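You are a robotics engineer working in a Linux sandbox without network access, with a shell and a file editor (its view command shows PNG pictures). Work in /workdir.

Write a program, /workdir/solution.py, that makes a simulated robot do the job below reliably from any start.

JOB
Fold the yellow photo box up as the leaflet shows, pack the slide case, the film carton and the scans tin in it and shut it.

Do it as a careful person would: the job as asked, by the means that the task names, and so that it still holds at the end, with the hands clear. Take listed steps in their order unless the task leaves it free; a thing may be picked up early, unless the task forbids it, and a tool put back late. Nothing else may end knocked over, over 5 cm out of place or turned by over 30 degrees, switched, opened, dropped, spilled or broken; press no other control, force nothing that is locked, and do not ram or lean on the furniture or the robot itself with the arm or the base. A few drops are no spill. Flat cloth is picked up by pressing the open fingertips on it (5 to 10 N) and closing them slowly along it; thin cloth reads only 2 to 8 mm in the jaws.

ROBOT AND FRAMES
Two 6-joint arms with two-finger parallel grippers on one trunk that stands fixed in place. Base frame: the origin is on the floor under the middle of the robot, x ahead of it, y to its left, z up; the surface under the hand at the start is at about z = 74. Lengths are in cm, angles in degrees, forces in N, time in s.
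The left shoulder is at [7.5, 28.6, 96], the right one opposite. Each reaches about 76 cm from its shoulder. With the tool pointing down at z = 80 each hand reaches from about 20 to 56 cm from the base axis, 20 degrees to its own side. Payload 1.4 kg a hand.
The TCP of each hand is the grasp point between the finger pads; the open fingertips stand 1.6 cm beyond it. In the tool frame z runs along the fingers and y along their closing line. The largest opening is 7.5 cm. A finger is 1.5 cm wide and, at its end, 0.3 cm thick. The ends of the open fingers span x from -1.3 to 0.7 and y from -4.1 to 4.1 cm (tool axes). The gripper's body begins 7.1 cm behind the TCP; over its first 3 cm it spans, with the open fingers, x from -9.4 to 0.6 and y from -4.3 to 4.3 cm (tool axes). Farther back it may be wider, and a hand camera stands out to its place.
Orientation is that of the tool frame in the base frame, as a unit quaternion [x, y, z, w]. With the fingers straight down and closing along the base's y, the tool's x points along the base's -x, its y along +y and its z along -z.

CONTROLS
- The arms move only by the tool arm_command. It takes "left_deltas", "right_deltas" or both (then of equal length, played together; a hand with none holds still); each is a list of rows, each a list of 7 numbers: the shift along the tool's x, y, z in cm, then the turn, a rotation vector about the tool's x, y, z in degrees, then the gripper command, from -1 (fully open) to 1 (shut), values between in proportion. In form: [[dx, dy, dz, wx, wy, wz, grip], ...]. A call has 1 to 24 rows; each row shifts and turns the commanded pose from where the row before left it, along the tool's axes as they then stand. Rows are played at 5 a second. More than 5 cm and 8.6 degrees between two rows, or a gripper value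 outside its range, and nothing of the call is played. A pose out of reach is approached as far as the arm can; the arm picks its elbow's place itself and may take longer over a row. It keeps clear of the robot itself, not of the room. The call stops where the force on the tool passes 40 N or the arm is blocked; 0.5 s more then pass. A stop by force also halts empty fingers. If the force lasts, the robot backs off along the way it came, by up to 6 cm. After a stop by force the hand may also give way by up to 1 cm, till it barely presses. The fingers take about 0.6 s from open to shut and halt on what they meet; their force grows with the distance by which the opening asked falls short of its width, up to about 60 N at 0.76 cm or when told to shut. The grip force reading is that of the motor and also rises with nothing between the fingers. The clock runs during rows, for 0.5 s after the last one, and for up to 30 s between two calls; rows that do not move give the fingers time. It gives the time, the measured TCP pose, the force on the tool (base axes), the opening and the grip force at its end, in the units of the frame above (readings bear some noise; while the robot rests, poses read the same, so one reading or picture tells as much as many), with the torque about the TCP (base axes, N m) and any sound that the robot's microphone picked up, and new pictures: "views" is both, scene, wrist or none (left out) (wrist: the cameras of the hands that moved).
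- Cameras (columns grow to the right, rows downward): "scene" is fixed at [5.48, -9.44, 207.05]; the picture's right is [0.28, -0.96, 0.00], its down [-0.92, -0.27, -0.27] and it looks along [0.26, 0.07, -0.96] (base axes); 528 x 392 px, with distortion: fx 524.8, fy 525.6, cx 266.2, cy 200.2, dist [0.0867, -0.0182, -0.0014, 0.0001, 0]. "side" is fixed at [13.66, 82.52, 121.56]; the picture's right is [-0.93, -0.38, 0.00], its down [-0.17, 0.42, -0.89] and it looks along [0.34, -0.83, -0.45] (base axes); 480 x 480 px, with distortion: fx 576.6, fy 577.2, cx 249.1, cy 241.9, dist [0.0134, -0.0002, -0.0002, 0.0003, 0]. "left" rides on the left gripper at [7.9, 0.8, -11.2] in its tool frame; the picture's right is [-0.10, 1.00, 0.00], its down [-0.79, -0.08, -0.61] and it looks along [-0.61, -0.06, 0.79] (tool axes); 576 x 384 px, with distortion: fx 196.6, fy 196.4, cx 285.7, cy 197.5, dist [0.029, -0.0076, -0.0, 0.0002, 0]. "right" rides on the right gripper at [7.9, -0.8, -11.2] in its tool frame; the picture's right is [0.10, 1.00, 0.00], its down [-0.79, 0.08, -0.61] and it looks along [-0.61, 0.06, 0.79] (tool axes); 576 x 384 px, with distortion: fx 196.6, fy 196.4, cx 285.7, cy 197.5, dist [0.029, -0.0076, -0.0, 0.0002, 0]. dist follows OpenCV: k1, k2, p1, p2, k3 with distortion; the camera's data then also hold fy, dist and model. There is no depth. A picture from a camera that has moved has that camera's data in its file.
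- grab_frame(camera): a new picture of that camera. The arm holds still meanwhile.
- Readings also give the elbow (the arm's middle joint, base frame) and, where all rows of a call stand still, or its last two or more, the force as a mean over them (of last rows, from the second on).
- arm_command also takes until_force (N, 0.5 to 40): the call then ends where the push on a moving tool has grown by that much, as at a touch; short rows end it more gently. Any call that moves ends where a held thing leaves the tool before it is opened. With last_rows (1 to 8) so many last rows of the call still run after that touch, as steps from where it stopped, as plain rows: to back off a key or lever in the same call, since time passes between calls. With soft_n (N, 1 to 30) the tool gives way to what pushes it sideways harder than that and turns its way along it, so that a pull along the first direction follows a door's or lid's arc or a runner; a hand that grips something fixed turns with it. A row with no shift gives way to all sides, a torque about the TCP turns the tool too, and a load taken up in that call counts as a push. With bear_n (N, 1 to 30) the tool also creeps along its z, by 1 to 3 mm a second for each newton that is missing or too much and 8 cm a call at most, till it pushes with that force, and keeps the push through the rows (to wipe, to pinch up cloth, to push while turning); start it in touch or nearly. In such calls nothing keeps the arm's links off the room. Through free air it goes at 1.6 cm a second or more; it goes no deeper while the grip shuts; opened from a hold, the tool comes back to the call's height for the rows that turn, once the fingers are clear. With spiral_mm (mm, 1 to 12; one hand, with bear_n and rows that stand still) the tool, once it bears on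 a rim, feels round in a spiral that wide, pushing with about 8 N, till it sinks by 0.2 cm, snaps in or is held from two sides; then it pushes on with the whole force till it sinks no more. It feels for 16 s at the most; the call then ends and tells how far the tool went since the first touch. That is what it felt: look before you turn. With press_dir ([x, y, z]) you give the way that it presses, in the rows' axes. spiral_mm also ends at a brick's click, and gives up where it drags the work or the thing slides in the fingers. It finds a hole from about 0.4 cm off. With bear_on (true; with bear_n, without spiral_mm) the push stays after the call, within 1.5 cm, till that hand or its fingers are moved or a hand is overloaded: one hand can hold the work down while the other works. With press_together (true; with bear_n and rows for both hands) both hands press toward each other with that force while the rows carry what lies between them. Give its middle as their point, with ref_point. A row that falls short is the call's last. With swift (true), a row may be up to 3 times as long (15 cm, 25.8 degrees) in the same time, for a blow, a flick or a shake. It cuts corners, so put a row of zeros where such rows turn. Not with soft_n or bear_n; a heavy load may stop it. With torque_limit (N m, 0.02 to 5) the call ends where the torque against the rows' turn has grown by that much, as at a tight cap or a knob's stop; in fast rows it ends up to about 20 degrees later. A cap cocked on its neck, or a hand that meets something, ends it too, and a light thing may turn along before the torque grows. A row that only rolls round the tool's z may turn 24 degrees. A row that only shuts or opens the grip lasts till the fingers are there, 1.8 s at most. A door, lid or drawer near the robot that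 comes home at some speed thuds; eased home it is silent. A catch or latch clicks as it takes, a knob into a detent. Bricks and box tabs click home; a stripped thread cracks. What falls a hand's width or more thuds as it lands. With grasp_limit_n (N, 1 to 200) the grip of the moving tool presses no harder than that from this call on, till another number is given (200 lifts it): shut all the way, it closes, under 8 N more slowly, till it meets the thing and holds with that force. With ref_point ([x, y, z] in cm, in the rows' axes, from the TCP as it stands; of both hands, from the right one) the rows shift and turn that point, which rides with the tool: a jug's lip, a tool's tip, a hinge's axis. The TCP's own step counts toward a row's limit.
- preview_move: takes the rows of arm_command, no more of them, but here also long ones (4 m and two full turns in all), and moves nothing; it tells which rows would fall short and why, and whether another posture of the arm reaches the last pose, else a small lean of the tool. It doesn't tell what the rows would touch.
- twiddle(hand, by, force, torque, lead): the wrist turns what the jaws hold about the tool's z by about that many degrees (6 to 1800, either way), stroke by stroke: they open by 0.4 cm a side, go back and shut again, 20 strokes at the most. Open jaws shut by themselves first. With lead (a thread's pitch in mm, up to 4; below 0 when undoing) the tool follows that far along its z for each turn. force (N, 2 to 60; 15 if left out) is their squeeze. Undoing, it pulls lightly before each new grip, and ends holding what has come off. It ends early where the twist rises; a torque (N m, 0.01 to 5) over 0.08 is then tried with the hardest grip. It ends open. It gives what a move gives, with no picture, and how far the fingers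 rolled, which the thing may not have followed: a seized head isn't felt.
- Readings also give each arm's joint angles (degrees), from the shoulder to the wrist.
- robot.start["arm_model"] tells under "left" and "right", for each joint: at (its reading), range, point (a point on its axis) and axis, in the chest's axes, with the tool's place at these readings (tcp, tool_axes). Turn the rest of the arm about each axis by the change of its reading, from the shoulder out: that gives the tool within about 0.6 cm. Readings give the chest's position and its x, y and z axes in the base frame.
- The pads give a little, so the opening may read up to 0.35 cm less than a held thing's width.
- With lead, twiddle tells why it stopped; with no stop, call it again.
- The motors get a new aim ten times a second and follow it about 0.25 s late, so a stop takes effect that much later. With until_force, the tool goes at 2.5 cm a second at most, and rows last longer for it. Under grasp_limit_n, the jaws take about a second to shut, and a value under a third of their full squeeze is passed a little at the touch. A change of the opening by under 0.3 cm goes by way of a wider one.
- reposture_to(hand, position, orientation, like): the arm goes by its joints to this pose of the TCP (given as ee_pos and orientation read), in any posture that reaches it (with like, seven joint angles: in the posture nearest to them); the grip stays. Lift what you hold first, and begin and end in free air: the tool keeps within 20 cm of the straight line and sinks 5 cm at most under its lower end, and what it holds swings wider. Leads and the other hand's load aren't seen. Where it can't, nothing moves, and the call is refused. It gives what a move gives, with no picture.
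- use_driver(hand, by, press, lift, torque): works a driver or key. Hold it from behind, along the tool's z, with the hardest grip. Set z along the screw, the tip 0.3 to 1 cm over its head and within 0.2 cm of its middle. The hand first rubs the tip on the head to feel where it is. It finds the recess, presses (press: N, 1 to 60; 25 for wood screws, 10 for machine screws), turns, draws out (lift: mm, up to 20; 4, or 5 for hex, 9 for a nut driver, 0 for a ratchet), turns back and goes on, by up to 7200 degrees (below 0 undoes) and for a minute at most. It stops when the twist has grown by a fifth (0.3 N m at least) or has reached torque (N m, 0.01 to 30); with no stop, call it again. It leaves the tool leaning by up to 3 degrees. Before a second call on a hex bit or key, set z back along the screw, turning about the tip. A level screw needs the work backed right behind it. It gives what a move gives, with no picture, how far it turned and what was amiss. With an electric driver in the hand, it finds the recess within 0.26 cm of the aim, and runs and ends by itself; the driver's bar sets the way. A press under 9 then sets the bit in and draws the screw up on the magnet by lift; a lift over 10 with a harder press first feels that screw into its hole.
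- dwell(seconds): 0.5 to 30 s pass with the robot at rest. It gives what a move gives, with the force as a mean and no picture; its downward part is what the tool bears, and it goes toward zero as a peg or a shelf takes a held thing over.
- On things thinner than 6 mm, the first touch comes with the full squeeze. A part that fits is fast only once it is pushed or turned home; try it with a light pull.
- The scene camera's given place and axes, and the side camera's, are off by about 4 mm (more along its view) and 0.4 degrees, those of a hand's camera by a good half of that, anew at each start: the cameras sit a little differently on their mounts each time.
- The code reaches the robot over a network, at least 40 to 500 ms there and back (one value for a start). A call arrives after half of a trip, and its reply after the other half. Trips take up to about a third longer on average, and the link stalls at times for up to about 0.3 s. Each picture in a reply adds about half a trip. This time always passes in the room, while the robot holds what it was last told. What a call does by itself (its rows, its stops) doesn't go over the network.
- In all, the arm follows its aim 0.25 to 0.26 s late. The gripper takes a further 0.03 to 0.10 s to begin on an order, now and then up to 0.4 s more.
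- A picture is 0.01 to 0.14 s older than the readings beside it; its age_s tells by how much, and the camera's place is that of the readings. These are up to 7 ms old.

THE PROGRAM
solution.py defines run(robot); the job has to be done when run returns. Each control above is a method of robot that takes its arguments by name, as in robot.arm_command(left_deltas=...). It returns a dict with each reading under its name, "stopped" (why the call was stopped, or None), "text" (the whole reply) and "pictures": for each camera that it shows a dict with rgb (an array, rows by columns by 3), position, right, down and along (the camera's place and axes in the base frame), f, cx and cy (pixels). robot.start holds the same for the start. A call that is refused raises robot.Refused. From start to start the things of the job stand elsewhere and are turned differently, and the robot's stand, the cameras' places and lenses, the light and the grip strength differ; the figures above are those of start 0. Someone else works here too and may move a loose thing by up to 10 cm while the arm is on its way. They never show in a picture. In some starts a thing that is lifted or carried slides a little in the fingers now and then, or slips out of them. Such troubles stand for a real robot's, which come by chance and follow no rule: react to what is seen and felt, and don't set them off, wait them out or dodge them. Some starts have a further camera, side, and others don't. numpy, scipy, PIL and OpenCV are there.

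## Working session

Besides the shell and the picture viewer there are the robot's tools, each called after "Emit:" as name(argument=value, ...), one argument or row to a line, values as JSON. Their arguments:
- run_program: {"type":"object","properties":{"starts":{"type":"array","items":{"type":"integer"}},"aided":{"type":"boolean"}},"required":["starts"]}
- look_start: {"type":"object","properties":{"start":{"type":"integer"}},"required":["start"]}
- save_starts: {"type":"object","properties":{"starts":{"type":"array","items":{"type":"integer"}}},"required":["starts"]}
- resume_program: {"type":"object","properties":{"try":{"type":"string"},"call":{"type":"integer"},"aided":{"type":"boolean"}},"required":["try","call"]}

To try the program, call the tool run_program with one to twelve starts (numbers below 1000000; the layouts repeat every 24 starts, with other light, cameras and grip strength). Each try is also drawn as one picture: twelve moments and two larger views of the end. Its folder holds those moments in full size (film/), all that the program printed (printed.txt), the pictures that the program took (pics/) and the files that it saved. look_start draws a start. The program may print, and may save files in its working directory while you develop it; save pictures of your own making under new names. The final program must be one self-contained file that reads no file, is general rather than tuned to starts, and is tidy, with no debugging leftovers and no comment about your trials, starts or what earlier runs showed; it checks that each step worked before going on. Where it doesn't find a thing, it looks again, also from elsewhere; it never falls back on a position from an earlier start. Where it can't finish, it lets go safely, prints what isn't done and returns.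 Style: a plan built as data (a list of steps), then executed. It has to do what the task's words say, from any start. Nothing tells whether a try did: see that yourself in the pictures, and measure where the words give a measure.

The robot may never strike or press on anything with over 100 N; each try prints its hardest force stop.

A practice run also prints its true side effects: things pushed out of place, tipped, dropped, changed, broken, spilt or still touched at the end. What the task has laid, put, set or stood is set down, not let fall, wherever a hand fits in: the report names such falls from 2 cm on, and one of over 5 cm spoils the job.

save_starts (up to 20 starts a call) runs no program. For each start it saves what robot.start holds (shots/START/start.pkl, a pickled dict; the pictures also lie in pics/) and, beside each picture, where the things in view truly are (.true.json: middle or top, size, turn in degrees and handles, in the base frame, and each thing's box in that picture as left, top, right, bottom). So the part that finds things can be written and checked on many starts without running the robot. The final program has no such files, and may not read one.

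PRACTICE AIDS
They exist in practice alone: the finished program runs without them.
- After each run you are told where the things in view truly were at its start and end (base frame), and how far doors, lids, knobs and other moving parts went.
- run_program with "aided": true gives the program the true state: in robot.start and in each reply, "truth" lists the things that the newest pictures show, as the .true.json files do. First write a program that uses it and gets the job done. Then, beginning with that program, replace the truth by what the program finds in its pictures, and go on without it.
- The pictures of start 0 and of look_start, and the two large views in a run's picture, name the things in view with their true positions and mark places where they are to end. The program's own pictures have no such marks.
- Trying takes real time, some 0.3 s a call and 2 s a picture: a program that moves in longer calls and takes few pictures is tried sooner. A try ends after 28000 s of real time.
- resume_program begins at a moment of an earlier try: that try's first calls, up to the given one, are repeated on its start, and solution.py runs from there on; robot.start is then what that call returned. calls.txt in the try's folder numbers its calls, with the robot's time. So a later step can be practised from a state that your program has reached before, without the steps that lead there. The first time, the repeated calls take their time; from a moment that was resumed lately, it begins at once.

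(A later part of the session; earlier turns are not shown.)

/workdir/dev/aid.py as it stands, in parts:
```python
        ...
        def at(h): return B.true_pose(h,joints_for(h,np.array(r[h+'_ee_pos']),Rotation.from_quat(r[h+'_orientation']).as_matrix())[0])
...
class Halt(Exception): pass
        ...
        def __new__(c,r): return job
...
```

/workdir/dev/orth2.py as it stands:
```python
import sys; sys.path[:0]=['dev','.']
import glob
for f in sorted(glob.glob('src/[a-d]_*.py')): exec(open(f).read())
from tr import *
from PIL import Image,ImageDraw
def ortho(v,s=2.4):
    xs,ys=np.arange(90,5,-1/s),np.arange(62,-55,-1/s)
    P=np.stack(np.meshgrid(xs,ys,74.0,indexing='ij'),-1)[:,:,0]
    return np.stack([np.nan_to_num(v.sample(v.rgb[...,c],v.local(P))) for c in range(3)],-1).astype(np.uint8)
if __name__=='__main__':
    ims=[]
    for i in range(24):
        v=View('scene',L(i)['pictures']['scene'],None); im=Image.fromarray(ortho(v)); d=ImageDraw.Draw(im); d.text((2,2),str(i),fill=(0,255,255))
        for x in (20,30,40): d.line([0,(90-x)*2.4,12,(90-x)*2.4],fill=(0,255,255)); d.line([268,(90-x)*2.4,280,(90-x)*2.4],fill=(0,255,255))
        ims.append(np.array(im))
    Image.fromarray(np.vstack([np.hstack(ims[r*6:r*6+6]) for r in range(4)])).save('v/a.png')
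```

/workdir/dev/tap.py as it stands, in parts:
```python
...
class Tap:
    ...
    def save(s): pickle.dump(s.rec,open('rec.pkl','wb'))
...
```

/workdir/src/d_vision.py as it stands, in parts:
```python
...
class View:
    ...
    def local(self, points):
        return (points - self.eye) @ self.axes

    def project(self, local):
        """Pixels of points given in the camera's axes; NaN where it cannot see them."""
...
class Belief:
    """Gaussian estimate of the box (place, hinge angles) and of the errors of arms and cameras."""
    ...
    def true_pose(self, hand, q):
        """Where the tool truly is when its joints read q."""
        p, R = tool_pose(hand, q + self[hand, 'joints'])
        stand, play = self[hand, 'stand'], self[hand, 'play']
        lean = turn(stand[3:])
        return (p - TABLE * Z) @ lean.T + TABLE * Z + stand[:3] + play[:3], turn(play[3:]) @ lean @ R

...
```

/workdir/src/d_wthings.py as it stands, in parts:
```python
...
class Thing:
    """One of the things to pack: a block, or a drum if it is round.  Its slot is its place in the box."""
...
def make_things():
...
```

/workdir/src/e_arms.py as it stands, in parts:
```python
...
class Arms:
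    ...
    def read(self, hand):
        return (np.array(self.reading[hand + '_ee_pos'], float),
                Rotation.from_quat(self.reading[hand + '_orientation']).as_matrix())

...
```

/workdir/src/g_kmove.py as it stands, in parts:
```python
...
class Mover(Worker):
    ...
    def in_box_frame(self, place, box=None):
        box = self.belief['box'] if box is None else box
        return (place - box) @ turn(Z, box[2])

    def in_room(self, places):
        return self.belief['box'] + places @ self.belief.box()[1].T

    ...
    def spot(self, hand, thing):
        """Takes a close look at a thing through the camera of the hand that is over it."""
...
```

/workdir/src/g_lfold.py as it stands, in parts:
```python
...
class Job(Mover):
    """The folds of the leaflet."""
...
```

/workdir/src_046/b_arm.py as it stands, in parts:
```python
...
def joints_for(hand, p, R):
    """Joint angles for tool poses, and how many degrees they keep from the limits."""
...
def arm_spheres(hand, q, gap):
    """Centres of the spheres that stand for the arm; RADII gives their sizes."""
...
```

```bash
cd /workdir; ls runs/048_start27 | head -50; ls runs/048_start27/pics | tail -12; cat dev/tap.py dev/aid.py
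```

```text
calls.txt
film
film.png
log.txt
pics
printed.txt
prior_10.pkl
prior_104.pkl
prior_110.pkl
prior_116.pkl
prior_124.pkl
prior_129.pkl
prior_137.pkl
prior_141.pkl
prior_149.pkl
prior_154.pkl
prior_161.pkl
prior_166.pkl
prior_17.pkl
prior_174.pkl
prior_179.pkl
prior_188.pkl
prior_193.pkl
prior_203.pkl
prior_216.pkl
prior_225.pkl
prior_231.pkl
prior_24.pkl
prior_253.pkl
prior_274.pkl
prior_278.pkl
prior_299.pkl
prior_303.pkl
prior_32.pkl
prior_324.pkl
prior_328.pkl
prior_336.pkl
prior_340.pkl
prior_346.pkl
prior_368.pkl
prior_373.pkl
prior_376.pkl
prior_382.pkl
prior_389.pkl
prior_397.pkl
prior_40.pkl
prior_404.pkl
prior_408.pkl
prior_417.pkl
prior_426.pkl
587_right.json
587_right.png
592_right.json
592_right.png
597_left.json
597_left.png
602_left.json
602_left.png
606_scene.json
606_scene.png
607_scene.json
607_scene.png

# ======== development tap (not part of the final program)
import pickle,time as _time
np.set_printoptions(suppress=True,precision=2,linewidth=200)
LOG=open('log.txt','w')
def log(*a): print(*a,file=LOG,flush=True)
SHORT={'left side':'LS','right side':'RS','left front ear':'LFE','right front ear':'RFE','left back ear':'LBE','right back ear':'RBE','front wall':'FW','wall top':'WT','inner wall':'IW','back wall':'BW','lid':'LID','flap':'FLAP','left wing':'LW','right wing':'RW'}
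def things(r):
    t=r.get('truth') or []
    if isinstance(t,dict): t=t['things']
    return {x['name'].replace('yellow photo box ','').replace('lid wing','wing').replace('lid flap','flap'):x for x in t}
def f1(v): return '['+' '.join(f'{x:.1f}' for x in v)+']'
def f2(v): return '['+' '.join(f'{x:.2f}' for x in v)+']'
class Tap:
    def __init__(s,robot):
        s.r=robot; s.start=robot.start; s.Refused=robot.Refused; s.n=0; s.rec=[]; s.T=things(robot.start); s.shown={}; s.t0=_time.time(); s.hook=None; s.keep(('start',{}),robot.start)
    def keep(s,call,r):
        s.rec.append((call,{k:({c:{a:b for a,b in p.items() if a!='rgb'} for c,p in v.items()} if k=='pictures' else v) for k,v in r.items()}))
        if s.n%10==0: s.save()
    def save(s): pickle.dump(s.rec,open('rec.pkl','wb'))
    def changes(s):
        now={SHORT[n]:f"{s.T[n]['now']:.0f}".replace('-0','0') for n in SHORT if n in s.T}
        b=s.T.get('yellow photo box')
        if b: now['B']=f"{b['centre'][0]},{b['centre'][1]},{b['yaw']:.0f}"+(f",z{b['centre'][2]}" if abs(b['centre'][2]-74.1)>.15 else '')+(f",t{b['tilt']}" if b['tilt'] else '')
        for n in ('slide case','film carton','scans tin'):
            t=s.T.get(n)
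            if t: now[n[:2]]=','.join(f'{v:.1f}' for v in t['centre'])+f",{t['yaw']:.0f}"+(f",t{t['tilt']}" if t['tilt'] else '')
        out=' '.join(f'{k}={v}' for k,v in now.items() if s.shown.get(k,'0')!=v); s.shown=now; return out
    def __getattr__(s,name):
        def call(**k):
            s.n+=1
            try: r=getattr(s.r,name)(**k)
            except s.Refused as e: log(s.n,'REFUSED',name,e); raise
            s.T.update(things(r)); s.keep((name,k),r)
            if s.hook: s.hook(name,k,r)
            return r
        return call
# ======== development hooks
import traceback,sys,base64,zlib
STATE=None; AID=False; STOP=None; VERB=True
def tplace(t): return np.array([*t['centre'][:2],t['yaw']])
def restore(tap):
    S=[pickle.loads(zlib.decompress(base64.b64decode(v))) for v in STATE]
    cam=lambda st:0
    st=min(S,key=lambda st:abs(st.get('t',0)-tap.start.get('time_s',0))); tap.n=st['n']; tap.T={**st['T'],**tap.T}
    job=Job.__new__(Job); job.away=Z; job.__dict__.update(st['job']); job.robot=tap; job.belief=Belief.__new__(Belief); job.belief.__dict__.update(st['belief'])
    job.arms=Arms.__new__(Arms); job.arms.__dict__.update(st['arms'],robot=tap,belief=job.belief,reading=tap.start if 'left_ee_pos' in tap.start else tap.dwell(seconds=.5))
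    job.things=make_things()
    for t in job.things: t.place,t.packed=st['things'][t.name]
    job.table=Outline.__new__(Outline); job.table.sides=st['table']
    return job,st['left']
def dump(job,left):
    st=dict(belief=job.belief.__dict__,arms={k:v for k,v in job.arms.__dict__.items() if k not in('robot','belief','reading')},job={k:v for k,v in job.__dict__.items() if k not in('robot','belief','arms','things','stroke','table')},
            things={t.name:(t.place,t.packed) for t in job.things},table=job.table.sides,T=job.robot.T,n=job.robot.n,left=left,t=job.arms.reading['time_s'])
    open(f'state_{job.robot.n}_{left[0].replace(" ","_") if left else "end"}.pkl','wb').write(pickle.dumps(st)); job.robot.save()
def attach(tap,job):
    job.stroke=None
    def hook(name,k,r):
        B=job.belief
        if 'left_ee_pos' not in r or (name=='reposture_to' and not r['stopped']): return
        mv=[x for x in HANDS if x+'_deltas' in k]; mv=[x for x in mv if len(mv)==1 or np.any(np.array(k[x+'_deltas'])[:,:6])] or mv; h=k.get('hand') or (mv[0] if mv else job.stroke.hand if job.stroke and job.stroke.hand else 'left'); p,R=B.box()
        def at(h): return B.true_pose(h,joints_for(h,np.array(r[h+'_ee_pos']),Rotation.from_quat(r[h+'_orientation']).as_matrix())[0])
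        P,Q=at(h); g=r[h+'_finger_gap']; F=np.array(r[h+'_contact_force'])@R; s=job.stroke
        if s is not None and s.hand==h and s.stance is not None: a=s.way_of((p,R),(P,Q),g,-1); b=s.way_of((p,R),(P,Q),g,1); txt=f'a{a[0]:.1f} I{f1(a[1:3])}'+(f' O{f1(b[1:3])}' if g>.3 else '')+f' r{a[3]:.0f} F{f0(F@s.axes)}'
        else: txt=f1((P+Q@[0,0,TIP]-p)@R)+' F'+f0(F)
        txt=h[0]+' '+txt+f' g{g:.1f}'
        if job.arms.leaning: o=OTHER[h]; P,Q=at(o); txt+=' / '+f1((P+Q@[0,0,TIP]-p)@R)+f0(np.array(r[o+'_contact_force'])@R)
        extra=[l for l in r['text'].split('\n') if not l.startswith(('left_','right_','time_s','chest','left joints','right joints','stops so far','hardest press')) and 'as much as was asked' not in l]
        if extra and ('bear_n' not in k or r['stopped']): txt+=' !'+' | '.join(extra)[:110]
        log(tap.n,txt,tap.changes())
    tap.hook=hook
def f0(v): return '['+' '.join(f'{x:.0f}' for x in v)+']'
def wrap(K,n,pre=None,post=None):
    f=getattr(K,n)
    def g(s,*a,**k):
        t=_time.process_time(); x=pre(s,*a) if pre else None
        r=f(s,*a,**k)
        if post: post(s,r,x if x is not None else _time.process_time()-t,*a)
        return r
    setattr(K,n,g)
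def _pre_look(s,name,*hs):
    B=s.belief; pickle.dump((B.__dict__,hs,{h:(s.arms.joints(h),s.arms.gap(h)) for h in HANDS},name),open(f'prior_{s.robot.n+1}.pkl','wb')); return B['box'].copy(),B.angles()
def _post_look(s,v,x,name,*hs):
    B=s.belief; T=s.robot.T; a=B.angles(); b0,a0=x; b=T.get('yellow photo box')
    log(s.robot.n,'look',name,'moved',f1(B['box']-b0),*(['err',f1(B['box']-tplace(b))] if b else []),sum(v[0] for v in B.seen.values()),*[f"{SHORT[n]}:{a0[n]:.0f}>{a[n]:.0f}"+(f"({T[n]['now']:.0f})" if n in T else '') for n in a if (n in T and abs(a[n]-T[n]['now'])>4.5) or abs(a[n]-a0[n])>4],s.robot.changes())
    if AID:
        for n in a:
            if n in T: B.expect(n,T[n]['now'],1)
def _things(s): return ' '.join(t.name[:2]+(f1(t.place) if t.place is not None else '?')+(f"e{f1((t.place-tplace(s.robot.T[t.name])+[0,0,90])%[1e3,1e3,180]-[0,0,90] if 0 else np.r_[t.place[:2]-tplace(s.robot.T[t.name])[:2],(t.place[2]-s.robot.T[t.name]['yaw']+90)%180-90])}" if t.place is not None and t.name in s.robot.T else '') for t in s.things if t.packed is None)
wrap(Worker,'look',_pre_look,_post_look)
wrap(Worker,'view',lambda s,name:pickle.dump((s.belief.__dict__,{h:(s.arms.joints(h),s.arms.gap(h)) for h in HANDS},name,[(t.place,t.packed) for t in s.things]),open(f'view_{s.robot.n+1}.pkl','wb')))
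wrap(Worker,'come_over',lambda s,k:(setattr(s,'stroke',k),log('  stance',k.hand,k.stance,s.holding or ''))[0])
wrap(Worker,'within_reach',post=lambda s,r,t,*a:log('  cost %.1f %.1fs'%(r[0],t)))
wrap(Worker,'search',post=lambda s,r,t,*a:log('* things',_things(s)))
wrap(Worker,'survey',post=lambda s,r,t:log('* box',f1(s.belief['box']),'leaflet',f1(s.leaflet),'edge',[int(next((x for x in range(10,60) if s.table.outside(np.array([x,y]))<0),0)) for y in (-25,0,25)],'%.0fs'%t))
wrap(Worker,'recover',lambda s:(log('* RECOVER',repr(sys.exc_info()[1])),setattr(s,'stroke',None))[0])
wrap(Belief,'decide',post=lambda s,r,t,*a:log('* decide',r,*[f'{SHORT[n]}={s[n][0]:.0f}' for n in list(a[1][0])[:3]],getattr(s,'merits','')))
wrap(Mover,'find_place',post=lambda s,r,t,*a:log('* place',f0(r),'%.0fs'%t))
wrap(Mover,'carry',post=lambda s,r,t,*a:log('* carried',f1(s.belief['box'])))
wrap(Mover,'drag',lambda s,*a:(log('* drag',f1(a[1])),setattr(s,'stroke',None))[0])
wrap(Mover,'spot',post=lambda s,r,t,*a:log('* spot',_things(s) if a[1].packed is None else ''))
wrap(Mover,'plan_transfer',lambda s,*a:setattr(s,'stroke',None),lambda s,r,t,th,tg,c,fl:log('* pack' if fl else '* aside',th.name,r[0],r[0] and f1(s.in_box_frame(r[2]) if fl else r[2]),r[3],r[0] and 'tilt %.0f skew %.0f'%(np.degrees(np.arccos(-r[1][1][2,2])),r[1][2])))
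class Halt(Exception): pass
_co=carry_out
def carry_out(job,steps):
    job.stroke=None; dump(job,[s.words for s in steps]); T=job.robot.T
    log('==',steps[0].words,'call',job.robot.n,'t=%.0f'%job.arms.reading['time_s'],*[f"{SHORT[n]}={T[n]['now']:.0f}" for n in SHORT if n in T and abs(T[n]['now'])>3 and VERB])
    if STOP and STOP in steps[0].words: raise Halt()
    _co(job,steps)
_run,_Job=run,Job
def run(robot):
    global Job,make_plan
    tap=Tap(robot)
    if STATE:
        job,left=restore(tap); _Job.survey=lambda s:None; mp=make_plan
        def make_plan(j): P={s.words:s for s in mp(j)}; return [P[w] for w in left if w in P]
    else: job=_Job(tap)
    attach(tap,job)
    class Job(_Job):
        def __new__(c,r): return job
    try: _run(tap)
    except Halt: pass
    except Exception: log('* CRASH',traceback.format_exc()[-900:]); print('CRASH')
    finally:
        job.__dict__.pop('survey',None); T=tap.T; log('== END call',tap.n,'t=%.0f'%job.arms.reading['time_s'],*[f"{SHORT[n]}={T[n]['now']:.0f}" for n in SHORT if n in T]); tap.grab_frame(camera='scene'); tap.save()
```

```bash
cd /workdir; cat src/d_wthings.py; ls runs/048_start27/pics | grep png | tail -8; ls runs/048_start27/view_5[2-5]*; ls dev
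```

```text
class Outline:
    """The convex outline of some points, seen from above."""

    def __init__(self, points):
        self.sides = ConvexHull(points[:, :2]).equations

    def outside(self, points):
        """How far outside it the points lie; below zero within it."""
        return (points[..., :2] @ self.sides[:, :2].T + self.sides[:, 2]).max(-1)

    def beyond(self, shapes):
        """How far each of several sets of points lies beyond one of its sides as a whole."""
        return (shapes[..., :2] @ self.sides[:, :2].T + self.sides[:, 2]).min(-2).max(-1)


def find_table(view, place):
    """The outline of the reddish wood that the box lies on."""
    spots = grid(np.arange(10, 85, 0.5), np.arange(-60, 65, 0.5), TABLE)
    red, green, yellow = (np.nan_to_num(view.sample(cv2.blur(image, (3, 3)), view.local(spots)))
                          for image in (view.rgb[..., 0], view.rgb[..., 1], view.yellow))
    near = (norm(spots[:, :2] - place[:2]) < 28) & (yellow < 0.1) & (red > 1.15 * green)
    warmth = (red - green) / np.sqrt(green + 10)
    wood = (warmth > 0.68 * np.median(warmth[near])) & (yellow < 0.1)
    wood = cv2.morphologyEx(wood.reshape(150, -1).astype(np.uint8), cv2.MORPH_OPEN, np.ones((7, 7)))
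    return Outline(spots[wood.ravel() > 0])


class Colours:
    """How much each pixel of a view has the colour of each thing, and how much it is white like a label or a glare."""

    def __init__(self, view, things):
        smooth = cv2.GaussianBlur(view.rgb, (0, 0), 0.7)
        red, green, blue = np.moveaxis(smooth, -1, 0)
        wood = (red > 1.12 * green) & (red < 1.8 * green) & (green > 1.08 * blue) & (view.yellow < 0.1) & (green > 40)
        wood |= not wood.any()
        self.view, self.own = view, {}
        for thing in things:
            hue = (smooth @ thing.colour / (smooth.sum(-1) + 30)).astype(np.float32)
            hue -= max(np.median(hue[wood]), 0) + 0.015
            share = np.clip(1.4 * hue / np.maximum(cv2.dilate(hue, np.ones((5, 5))), 0.05), 0, 1)
            self.own[thing] = share * (1 - view.yellow) * (smooth.sum(-1) > 60) * view.clear
        usual = (cv2.blur(blue * wood, (71, 71)) + 0.02 * np.median(blue[wood])) / (cv2.blur(wood * 1.0, (71, 71)) + 0.02)
        self.white = np.clip((blue / usual - 1.2) / 0.6, 0, 1) * view.clear


def cover(image, shapes):
    """For each convex shape, given by pixels on and in it, the sum of the image over it."""
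    sums, totals = np.pad(image.cumsum(1), ((0, 0), (1, 0))), np.zeros(len(shapes))
    for i in np.flatnonzero(np.isfinite(shapes).all((1, 2))):
        hull = cv2.convexHull(shapes[i].astype(np.float32))[:, 0]
        hull = np.roll(hull, -hull[:, 1].argmin(), 0)
        low = hull[:, 1].argmax()
        rows = np.arange(max(int(hull[0, 1]) + 1, 0), min(int(hull[low, 1]) + 1, len(sums)))
        sides = hull[:low + 1], np.roll(hull[::-1], 1, 0)[:len(hull) - low + 1]
        ends = np.sort([np.interp(rows, side[:, 1], side[:, 0]) + 0.5 for side in sides], 0)
        values = map_coordinates(sums, [[rows, rows], np.clip(ends, 0, image.shape[1])], order=1)
        totals[i] = (values[1] - values[0]).sum()
    return totals


class Thing:
    """One of the things to pack: a block, or a drum if it is round.  Its slot is its place in the box."""

    def __init__(self, name, size, colour, slot, round_=False):
        self.name, self.size, self.colour, self.slot, self.round = name, np.array(size), colour, np.array(slot), round_
        way = np.arange(0, 360, 15)
        rim = np.c_[cosd(way), sind(way), 0 * way] / 2 if round_ else grid([-0.5, 0.5], [-0.5, 0.5], [0])
        self.corners = np.vstack([rim, rim + Z]) * size
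        body = grid(*[np.linspace(-0.5, 0.5, int(edge / 0.6) + 2) for edge in size])
        self.body = np.vstack([(body[norm(body[:, :2]) <= (0.5 if round_ else 1)] + Z / 2) * size, self.corners])
        self.place, self.packed = None, None

    def at(self, places, points, floor=0.0):
        """Where points of the thing are when it lies at each of the places."""
        p, R = frame(places)
        return p[..., None, :] + floor * Z + points @ transposed(R)

    def fit(self, colours, guess, span, floor=0.0, hidden=0.0):
        """The place within span of the guess where the thing covers the most of its colours, and how well it does."""
        view, own = colours.view, colours.own[self]
        foreign = np.maximum(sum(colours.own.values()) - 2 * own, 0)
        image = (2 * np.minimum(own + colours.white * (1 - np.minimum(foreign, 1)), 1) - view.clear) * (1 - hidden)
        place, turns = np.array(guess, float), 90.0 * (not self.round)
        for count in (4, 2, 2, 2, 2):
            steps = np.linspace(-1, 1, 2 * count + 1)
            places = place + grid(steps * span, steps * span, np.unique(steps * turns))
            shapes = view.project(view.local(self.at(places, self.corners, floor)))
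            best = cover(image, shapes).argmax()
            place, span, turns = places[best], span / count, turns / count
        shape = np.nan_to_num(shapes[best])
        shapes = np.array([shape, 1.4 * shape - 0.4 * shape.mean(0)])
        area, coloured, wrong, total, like = (cover(part, shapes) for part in (np.ones_like(own), own, foreign, image, np.maximum(image, 0)))
        return place, (total[0] - wrong[0] - like[1] + like[0] + min(2 * coloured[0], 0.3 * area[0])) / max(area[0], 30)

    def candidates(self, colours):
        """The places in a whole view that look like the thing, with their merits."""
        view, found = colours.view, []
        patches = cv2.morphologyEx((colours.own[self] + colours.white > 0.55).astype(np.uint8), cv2.MORPH_OPEN, np.ones((3, 3)))
        _, _, stats, middles = cv2.connectedComponentsWithStats(patches)
        for area, middle in zip(stats[1:, cv2.CC_STAT_AREA], middles[1:]):
            ray = view.axes @ view.rays(middle)[0]
            distance = (TABLE + self.size[2] - view.eye[2]) / min(ray[2], -0.2)
            if 5 < area * (distance / view.picture['f']) ** 2 < 130:
                found.append(self.fit(colours, (view.eye + distance * ray) * [1, 1, 0], 3))
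        return found


def make_things():
    return [Thing('slide case', (7.5, 5.5, 2.2), (-0.7, -0.1, 0.7), (-3.6, -0.5, 90)),
            Thing('film carton', (6.0, 3.8, 3.8), (-0.7, 1, -0.3), (3.6, -3.1, 0)),
            Thing('scans tin', (5.0, 5.0, 1.9), (1, -2, 1), (3.7, 2.9, 0), round_=True)]


578_scene.png
581_right.png
587_right.png
592_right.png
597_left.png
602_left.png
606_scene.png
607_scene.png
runs/048_start27/view_521.pkl
runs/048_start27/view_526.pkl
runs/048_start27/view_527.pkl
runs/048_start27/view_530.pkl
runs/048_start27/view_536.pkl
runs/048_start27/view_541.pkl
runs/048_start27/view_546.pkl
runs/048_start27/view_55.pkl
runs/048_start27/view_551.pkl
runs/048_start27/view_554.pkl
aid.py
ang.py
base0.py
base1.py
bot.py
cam.py
col.npy
crops.py
dbg.py
e1.py
e2.py
e3.py
e4.py
e5.py
e6.py
e7.py
ed.py
fitcol.py
fitk.py
fitk2.py
fitkin.py
idn.py
kin.py
leaf.py
maps.py
maps2.py
mock.py
mockall.sh
mont.py
orth.py
orth2.py
outl.py
pin.py
prev.pkl
reach1.py
reach2.py
rec.py
rect.py
tab1.py
tap.py
th1.py
top.py
v1.py
v2.py
v3.py
v4.py
v5.py
v6.py
v7.py
why.py
x0.py
x1.py
x2.py
x3.py
```

```bash
cd /workdir; python3 -c "
from PIL import Image
a=[Image.open(f'runs/048_start27/pics/{n}.png') for n in ('581_right','587_right','592_right','597_left')]
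w,h=a[0].size
m=Image.new('RGB',(2*w,2*h))
for i,x in enumerate(a): m.paste(x,((i%2)*w,(i//2)*h))
m.save('/tmp/m.png')"; cat dev/rec.py | head -40; cat dev/mont.py
```

```text
import sys,glob,pickle
for f in sorted(glob.glob('src/[a-d]_*.py')): exec(open(f).read())
np.set_printoptions(suppress=True,precision=1,linewidth=200)
def rec(d): return pickle.load(open(glob.glob(f'runs/{d}*')[0]+'/rec.pkl','rb'))
def qs(r,h): return joints_for(h,np.array(r[h+'_ee_pos']),Rotation.from_quat(r[h+'_orientation']).as_matrix())[0]
import sys,cv2,numpy as np
# mont.py out cols scale files...
out,cols,sc=sys.argv[1],int(sys.argv[2]),float(sys.argv[3])
ims=[]
for f in sys.argv[4:]:
    crop=None
    if ':' in f: f,c=f.split(':'); crop=[int(x) for x in c.split(',')]
    m=cv2.imread(f)
    if crop: m=m[crop[1]:crop[3],crop[0]:crop[2]]
    m=cv2.resize(m,None,fx=sc,fy=sc,interpolation=cv2.INTER_CUBIC if sc>1 else cv2.INTER_AREA)
    cv2.putText(m,f.split('/')[-1][:-4],(3,12),0,.45,(255,255,255),1)
    ims.append(m)
H=max(m.shape[0] for m in ims);W=max(m.shape[1] for m in ims)
rows=(len(ims)+cols-1)//cols
M=np.zeros((rows*H,cols*W,3),np.uint8)
for i,m in enumerate(ims): M[i//cols*H:i//cols*H+m.shape[0],i%cols*W:i%cols*W+m.shape[1]]=m
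cv2.imwrite(out,M)
```

View /tmp/m.png

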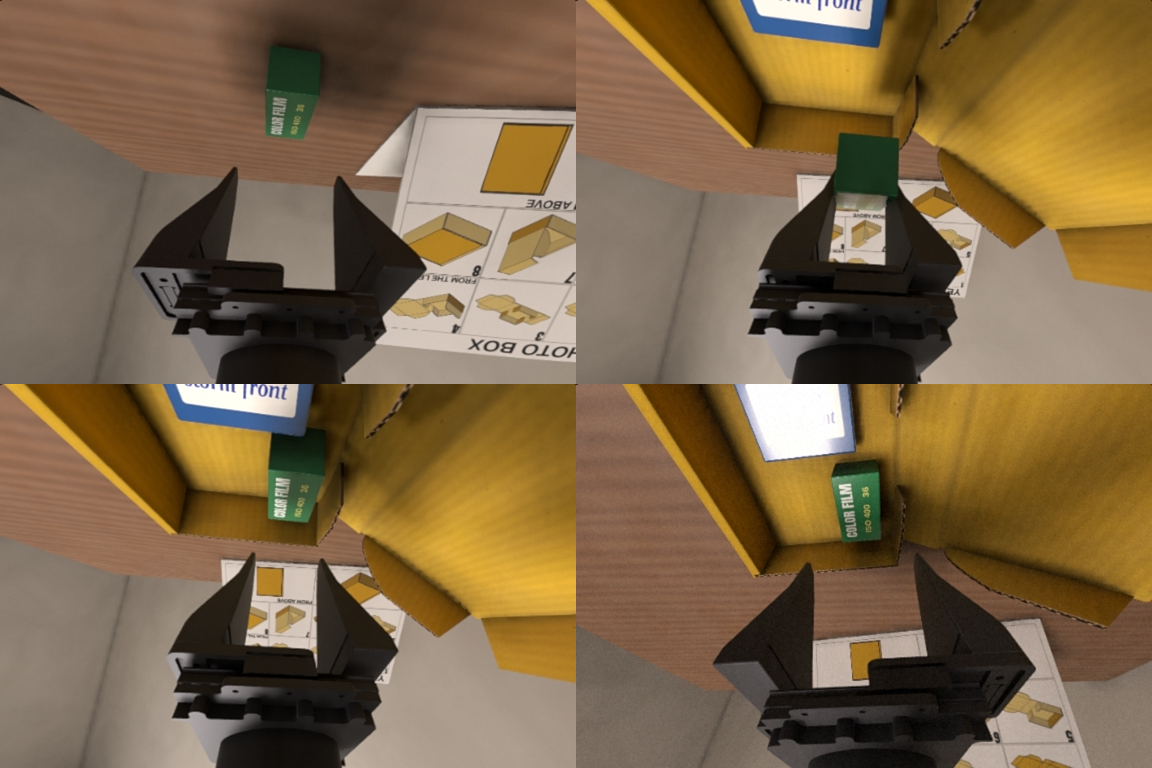

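```bash
cd /workdir; cat src/d_vision.py | sed -n 1,215p
```

```text
# ---------------------------------------------------------------- seeing
HINGES = [name for name in PANELS if name != 'base']


def camera_axes(picture):
    return Rotation.from_matrix(np.array([picture['right'], picture['down'], picture['along']]).T).as_matrix()


class View:
    """A picture, with the joint angles of the arm that took it."""

    def __init__(self, name, picture, mount):
        self.name, self.picture = name, picture
        self.pose = np.array(picture['position'], float), camera_axes(picture)
        if mount:
            R = self.pose[1] @ mount[1].T
            self.joints = joints_for(name, self.pose[0] - R @ mount[0], R)[0]
        self.rgb = picture['rgb'].astype(np.float32)
        red, green, blue = np.moveaxis(self.rgb, -1, 0)
        self.light = (red + green + blue) / 3
        self.tint = green - blue
        self.yellow = np.clip((self.tint / (3 * self.light + 20) - 0.12) / 0.12, 0, 1) * (red > 0.9 * green)
        self.clear = np.ones(self.light.shape, np.float32)
        self.eye, self.axes = self.pose

    def local(self, points):
        return (points - self.eye) @ self.axes

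    def project(self, local):
        """Pixels of points given in the camera's axes; NaN where it cannot see them."""
        c = self.picture
        k1, k2, p1, p2, k3 = c['dist']
        depth = np.where(local[..., 2] > 0.4 * norm(local), local[..., 2], np.nan)
        x, y = local[..., 0] / depth, local[..., 1] / depth
        r = x * x + y * y
        s = 1 + r * (k1 + r * (k2 + r * k3))
        return np.stack([c['cx'] + c['f'] * (x * s + 2 * p1 * x * y + p2 * (r + 2 * x * x)),
                         c['cy'] + c['fy'] * (y * s + 2 * p2 * x * y + p1 * (r + 2 * y * y))], -1)

    def rays(self, pixels):
        c = self.picture
        K = np.array([[c['f'], 0, c['cx']], [0, c['fy'], c['cy']], [0, 0, 1]])
        flat = cv2.undistortPoints(np.asarray(pixels, float).reshape(-1, 1, 2), K, np.array(c['dist'], float))
        return unit(np.c_[flat[:, 0], np.ones(len(flat))])

    def sample(self, image, local):
        """The image's values at points given in the camera's axes; NaN outside it."""
        pixels = np.nan_to_num(self.project(local), nan=-9.0)
        return map_coordinates(image, [pixels[..., 1], pixels[..., 0]], order=1, cval=np.nan, output=np.float32)

    def hide(self, centres, radii):
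        """Marks what these spheres may cover as not clear."""
        local = self.local(centres)
        ahead = (norm(local) > radii + 3) & (local[:, 2] > 0)
        height, width = self.clear.shape
        rays = self.rays(np.stack(np.meshgrid(np.arange(2, width, 4), np.arange(2, height, 4)), -1))
        covered = (rays @ local[ahead].T > np.sqrt(norm(local[ahead]) ** 2 - radii[ahead] ** 2)).any(1)
        self.clear *= 1 - cv2.resize(covered.reshape(-1, len(range(2, width, 4))).astype(np.float32), (width, height))


class Belief:
    """Gaussian estimate of the box (place, hinge angles) and of the errors of arms and cameras."""

    def __init__(self, start):
        self.slots, mean, spread = {}, [], []
        parts = [('box', [0] * 3, [50] * 3)] + [(name, [0], [0.2]) for name in HINGES]
        for hand in HANDS:
            parts += [((hand, 'joints'), [0, 0, 0, -1, 0, 0], [0.7, 0.8, 1.0, 2.5, 1.5, 2.0]),
                      ((hand, 'stand'), [0, 0, 0, 0, -0.8, 0], [0.3, 0.3, 0.3, 0.5, 0.5, 0.2]),
                      ((hand, 'mount'), [0] * 6, [0.2] * 3 + [0.25] * 3), ((hand, 'play'), [0] * 6, [1] * 6)]
        parts += [(('scene', 'mount'), [0] * 6, [0.5] * 3 + [0.4] * 3), (('scene', 'play'), [0] * 6, [1] * 6)]
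        for key, value, sigma in parts:
            self.slots[key] = np.arange(len(mean), len(mean) + len(value))
            mean += value
            spread += sigma
        self.x, self.cov = np.array(mean, float), np.diag(np.square(spread))
        self.mounts = {'scene': None}
        for hand in HANDS:
            R = Rotation.from_quat(start[hand + '_orientation']).as_matrix()
            picture = start['pictures'][hand]
            self.mounts[hand] = R.T @ np.subtract(picture['position'], start[hand + '_ee_pos']), R.T @ camera_axes(picture)

    def __getitem__(self, key):
        return self.x[self.slots[key]]

    def expect(self, key, value=None, spread=None):
        """Sets a part of the estimate and forgets how it depended on the rest."""
        i = self.slots[key]
        if value is not None:
            self.x[i] = value
        if spread is not None:
            self.cov[i], self.cov[:, i] = 0, 0
            self.cov[i, i] = np.square(spread)

    def loosen(self, key, spread):
        i = self.slots[key]
        self.cov[i, i] += np.square(spread)

    def angles(self):
        return {name: float(self[name][0]) for name in HINGES}

    def box(self):
        return frame(self['box'])

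    def true_pose(self, hand, q):
        """Where the tool truly is when its joints read q."""
        p, R = tool_pose(hand, q + self[hand, 'joints'])
        stand, play = self[hand, 'stand'], self[hand, 'play']
        lean = turn(stand[3:])
        return (p - TABLE * Z) @ lean.T + TABLE * Z + stand[:3] + play[:3], turn(play[3:]) @ lean @ R

    def reading_for(self, hand, p, R):
        """What the joints read when the tool truly is at this pose."""
        stand, play = self[hand, 'stand'], self[hand, 'play']
        lean = turn(stand[3:])
        q, _ = joints_for(hand, (p - TABLE * Z - stand[:3] - play[:3]) @ lean + TABLE * Z, lean.T @ turn(-play[3:]) @ R)
        return q - self[hand, 'joints']

    def camera(self, view):
        mount = self[view.name, 'mount']
        if view.name == 'scene':
            mount = mount + self['scene', 'play']
            return view.pose[0] + mount[:3], turn(mount[3:]) @ view.pose[1]
        p, R = self.true_pose(view.name, view.joints)
        offset, axes = self.mounts[view.name]
        return p + R @ (offset + mount[:3]), R @ turn(mount[3:]) @ axes

    def camera_in_box(self, view):
        (eye, axes), (p, R) = self.camera(view), self.box()
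        return (eye - p) @ R, R.T @ axes

    def camera_rates(self, view):
        """How the camera shifts and turns in the box frame as each part of the estimate grows."""
        eye, axes = self.camera_in_box(view)
        shifts, spins = np.zeros((2, len(self.x), 3))
        for key, slot in self.slots.items():
            for i in slot if key == 'box' or key[0] == view.name else ():
                self.x[i] += 0.01
                moved = self.camera_in_box(view)
                self.x[i] -= 0.01
                shifts[i], spins[i] = (moved[0] - eye) / 0.01, np.radians(rotvec(moved[1] @ axes.T)) / 0.01
        return shifts, spins

    def outline(self, view, names, rated=True):
        """The edges of the named panels as the view should show them.

        Gives their points, the outward direction across each (one pixel long), whether card lies
        behind it, and how many pixels it moves outward as each part of the estimate grows.
        """
        poses = panel_poses(self.angles())
        eye, axes = self.camera_in_box(view)
        points = card_points(poses, 'rim', names)
        owner = np.concatenate([[name] * len(PANELS[name].rim) for name in names])
        outward = np.vstack([PANELS[name].rim_normals @ poses[name][1].T for name in names])
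        upward = np.array([poses[name][1][:, 2] for name in owner])
        across = unit(np.cross(np.cross(upward, outward), points - eye))
        across *= np.sign((across * outward).sum(1))[:, None]
        points = points + upward * np.sign((across * upward).sum(1))[:, None] * CARD / 2
        distance = norm(points - eye)
        pixel = (distance / view.picture['f'])[:, None]
        behind = card_depth(poses, eye, unit(points + across * 0.06 - eye))
        free = (behind > distance + 0.7) & (card_depth(poses, eye, unit(points - eye)) > distance - 0.7)
        backed = np.isfinite(card_depth(poses, eye, unit(points + across * pixel * 3 - eye)))
        free &= backed == np.isfinite(behind)
        local = (points - eye) @ axes
        free &= view.sample(view.clear, local) > 0.9
        shifts, spins = self.camera_rates(view) if rated else np.zeros((2, len(self.x), 3))
        rates = -across @ shifts.T - np.cross(points - eye, across) @ spins.T
        for name in names:
            mine, hinge = owner == name, name
            while hinge != 'base':
                p, R = poses[hinge]
                arm = points[mine] - p - R @ PANELS[hinge].hinge
                rates[mine, self.slots[hinge][0]] = np.radians(np.cross(arm, across[mine]) @ R @ PANELS[hinge].axis)
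                hinge = PANELS[hinge].parent
        return local[free], (across * pixel @ axes)[free], backed[free], (rates / pixel)[free], owner[free]

    def fit(self, view, hinges=()):
        """Updates the estimate from the card's edges; gives the share of them that was found."""
        self.expect((view.name, 'play'), 0, [0.15] * 3 + [0.1 if view.name == 'scene' else 0.35] * 3)
        if hinges:
            prior, cov = self.x.copy(), self.cov.copy()
            self.match(view, [name for name in PANELS if not any(name in family(hinge) for hinge in hinges)])
            angles = [self.search(view, hinge) for hinge in hinges]
            self.x, self.cov = prior, cov
            for hinge, angle in zip(hinges, angles):
                self.expect(hinge, angle, 3)
        return self.match(view, list(PANELS))

    def decide(self, view, guesses):
        """Fits the view with each of several sets of hinge angles, keeps the best fit and gives its number."""
        prior, results = (self.x, self.cov), []
        for (number, angles), anew in product(enumerate(guesses), (False, True)):
            self.x, self.cov = prior[0].copy(), prior[1].copy()
            for name, angle in angles.items():
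                self.expect(name, angle, 4)
            if anew:
                self.expect('box', find_box(view, self.angles(), self['box'], (5, 5, 8)), [1, 1, 3])
            if self.fit(view):
                results.append((sum(1.5 * good - 0.5 * total for good, total in self.seen.values()) - 12 * anew, number, self.x, self.cov))
        _, best, self.x, self.cov = max(results, key=lambda result: result[0], default=(0, None, *prior))
        return best

    def search(self, view, hinge):
        """Sets a hinge to the angle that explains the view best, nearness to the expected one counting a little."""
        expected, scores = self[hinge][0], {}
        for angle in np.arange(0, 121, 3.0):
            self.expect(hinge, angle)
            local, across, backed = self.outline(view, family(hinge), False)[:3]
            offset, found = find_edges(view, local, across, backed, np.full(len(local), 5), 5)
            support = np.where(found, 1 - abs(offset) / 8, -0.5) * np.where(backed, 0.5, 1)
            scores[angle] = support.sum() - abs(angle - expected) / 8
        self.expect(hinge, max(scores, key=scores.get))
        return self[hinge][0]
```

```bash
cd /workdir; cat dev/dbg.py; cat dev/th1.py | head -30; cat runs/048_start27/pics/592_right.json | head -c 700
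```

```text
# dbg.py START 'step words' : runs the mock up to a step, then execs stdin with job, steps
import sys
WORDS_=sys.argv[2]; CODE=sys.stdin.read(); sys.argv=['x',sys.argv[1]]; exec(open('dev/mock.py').read().split("t0=time.time()")[0])
_c=carry_out
def carry_out(job,steps):
    if WORDS_ in steps[0].words: print(); exec(CODE,{**globals(),'job':job,'steps':steps}); sys.exit()
    _c(job,steps)
run(M)
import sys,time; sys.path[:0]=['dev','.']
from orth2 import *
np.set_printoptions(suppress=True,precision=2,linewidth=200)
ims=[]
for i in range(24):
    st=L(i); t=truth(i); B=Belief(st); v=View('scene',st['pictures']['scene'],None)
    T=find_table(v,np.array(t['yellow photo box']['centre']))
    for h in HANDS:
        q=joints_for(h,np.array(st[h+'_ee_pos']),Rotation.from_quat(st[h+'_orientation']).as_matrix())[0]
        v.hide(arm_spheres(h,q,7.5),RADII+1.5); pv=chain(h,q)[0]; v.hide(np.vstack([np.linspace(pv[k], pv[k + 1], 7) for k in (1, 2)]), np.full(14, 6.5))
    s=2.4; im=ortho(v); P=np.stack(np.meshgrid(np.arange(90,5,-1/s),np.arange(62,-55,-1/s),indexing='ij'),-1)
    im[abs(T.outside(P))<.25]=(0,255,255); ims.append(im); out=f'{i:2d}'; t0=time.time()
    for th in make_things():
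        c=sorted(th.candidates(v),key=lambda c:-c[1]); tr=t[th.name]; tp=np.r_[tr['centre'][:2],tr['yaw']]
        good=[k for k in c if norm(k[0][:2]-tp[:2])<3]; bad=[k[1] for k in c if norm(k[0][:2]-tp[:2])>=3 and T.outside(k[0])<0]
        if good: e=good[0][0]-tp; e[2]=0 if th.round else (e[2]+90)%180-90; out+=' | %4.1f %4.1f %4.0f m%5.2f'%(*e,good[0][1])
        else: out+=' |'+' '*22
        out+=' (%5.2f)'%max(bad+[-1])
    print(out,'%.1fs'%(time.time()-t0))
Image.fromarray(np.vstack([np.hstack(ims[r*6:r*6+6]) for r in range(4)])).save('v/a.png')
{"position": [25.96, 8.21, 87.87], "right": [-0.0456, 0.9971, -0.0608], "down": [0.2552, 0.0705, 0.9643], "along": [0.9658, 0.0284, -0.2576], "f": 196.6, "cx": 285.7, "cy": 197.5, "fy": 196.4, "dist": [0.029, -0.0076, -0.0, 0.0002, 0], "model": "radial", "age_s": 0.048}
```

```bash
cd /workdir; cat > dev/spotv.py <<'E'
# spotv.py RUN CALL thing : re-does a spot and overlays fit (red) and truth in box frame (cyan)
import sys,glob,pickle,json,re
for f in sorted(glob.glob('src/[a-g]_*.py')): exec(open(f).read())
np.set_printoptions(suppress=True,precision=1,linewidth=200)
from PIL import Image
def tthings(r):
    t=r.get('truth') or []
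    if isinstance(t,dict): t=t['things']
    return {x['name']:x for x in t}
def load(run,call):
    d='runs/'+run; rec=pickle.load(open(d+'/rec.pkl','rb'))
    bd,arms,name,th=pickle.load(open(f'{d}/view_{call}.pkl','rb'))
    pics=sorted(glob.glob(d+'/pics/*.png'),key=lambda f:int(f.split('/')[-1].split('_')[0]))
    pics=[p for p in pics if not p.split('/')[-1].startswith('000')]
    k=sum(len(r.get('pictures',{})) for c,r in rec[1:call])
    pic=dict(rec[call][1]['pictures'][name]); pic['rgb']=np.array(Image.open(pics[k]).convert('RGB'))
    T={}
    for c,r in rec[:call+1]: T.update(tthings(r))
    class R:
        def grab_frame(s,camera): return {'pictures':{camera:pic}}
    job=Job.__new__(Job); job.robot=R(); job.belief=Belief.__new__(Belief); job.belief.__dict__.update(bd)
    class A:
        def joints(s,h): return arms[h][0]
        def gap(s,h): return arms[h][1]
        def spheres(s,h): return arm_spheres(h,joints_for(h,*job.belief.true_pose(h,arms[h][0]))[0],arms[h][1])
    job.arms=A(); job.things=make_things()
    for t,(a,b) in zip(job.things,th): t.place,t.packed=a,b
    return job,name,T,pic
def tplace(t): return np.array([*t['centre'][:2],t['yaw']])
if __name__=='__main__':
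    job,name,T,pic=load(sys.argv[1],int(sys.argv[2])); thing=[t for t in job.things if sys.argv[3] in t.name][0]
    keep={}
    f=Thing.fit
    def fit(s,c,g,sp,fl=0,h=0): keep.update(c=c,h=h,fl=fl); return f(s,c,g,sp,fl,h)
    Thing.fit=fit
    job.spot(name,thing); c=keep['c']; v=c.view
    tb=job.in_box_frame(tplace(T[thing.name]),tplace(T['yellow photo box']))
    print('fit',job.in_box_frame(thing.place),'true',tb)
    ims=[pic['rgb'].copy(),np.dstack([c.own[thing],c.white,keep['h']]).__mul__(255).astype(np.uint8)]
    ims=[cv2.resize(np.ascontiguousarray(i),None,fx=3,fy=3) for i in ims]
    for pl,col in ((thing.place,(255,0,0)),(job.in_room(tb),(0,255,255))):
        px=v.project(v.local(thing.at(pl,thing.corners,keep['fl'])))*3+1
        for i in ims: cv2.polylines(i,[cv2.convexHull(px.astype(np.int32))],True,col,1)
    m=px.mean(0).astype(int); x0,y0=max(m[0]-250,0),max(m[1]-250,0)
    Image.fromarray(np.hstack([i[y0:y0+500,x0:x0+500] for i in ims])).save('/tmp/m.png')
E
python3 dev/spotv.py 048_start27 541 film
```

```text
fit [5.2 3.8 0. ] true [   3.4    3.9 -180. ]
```

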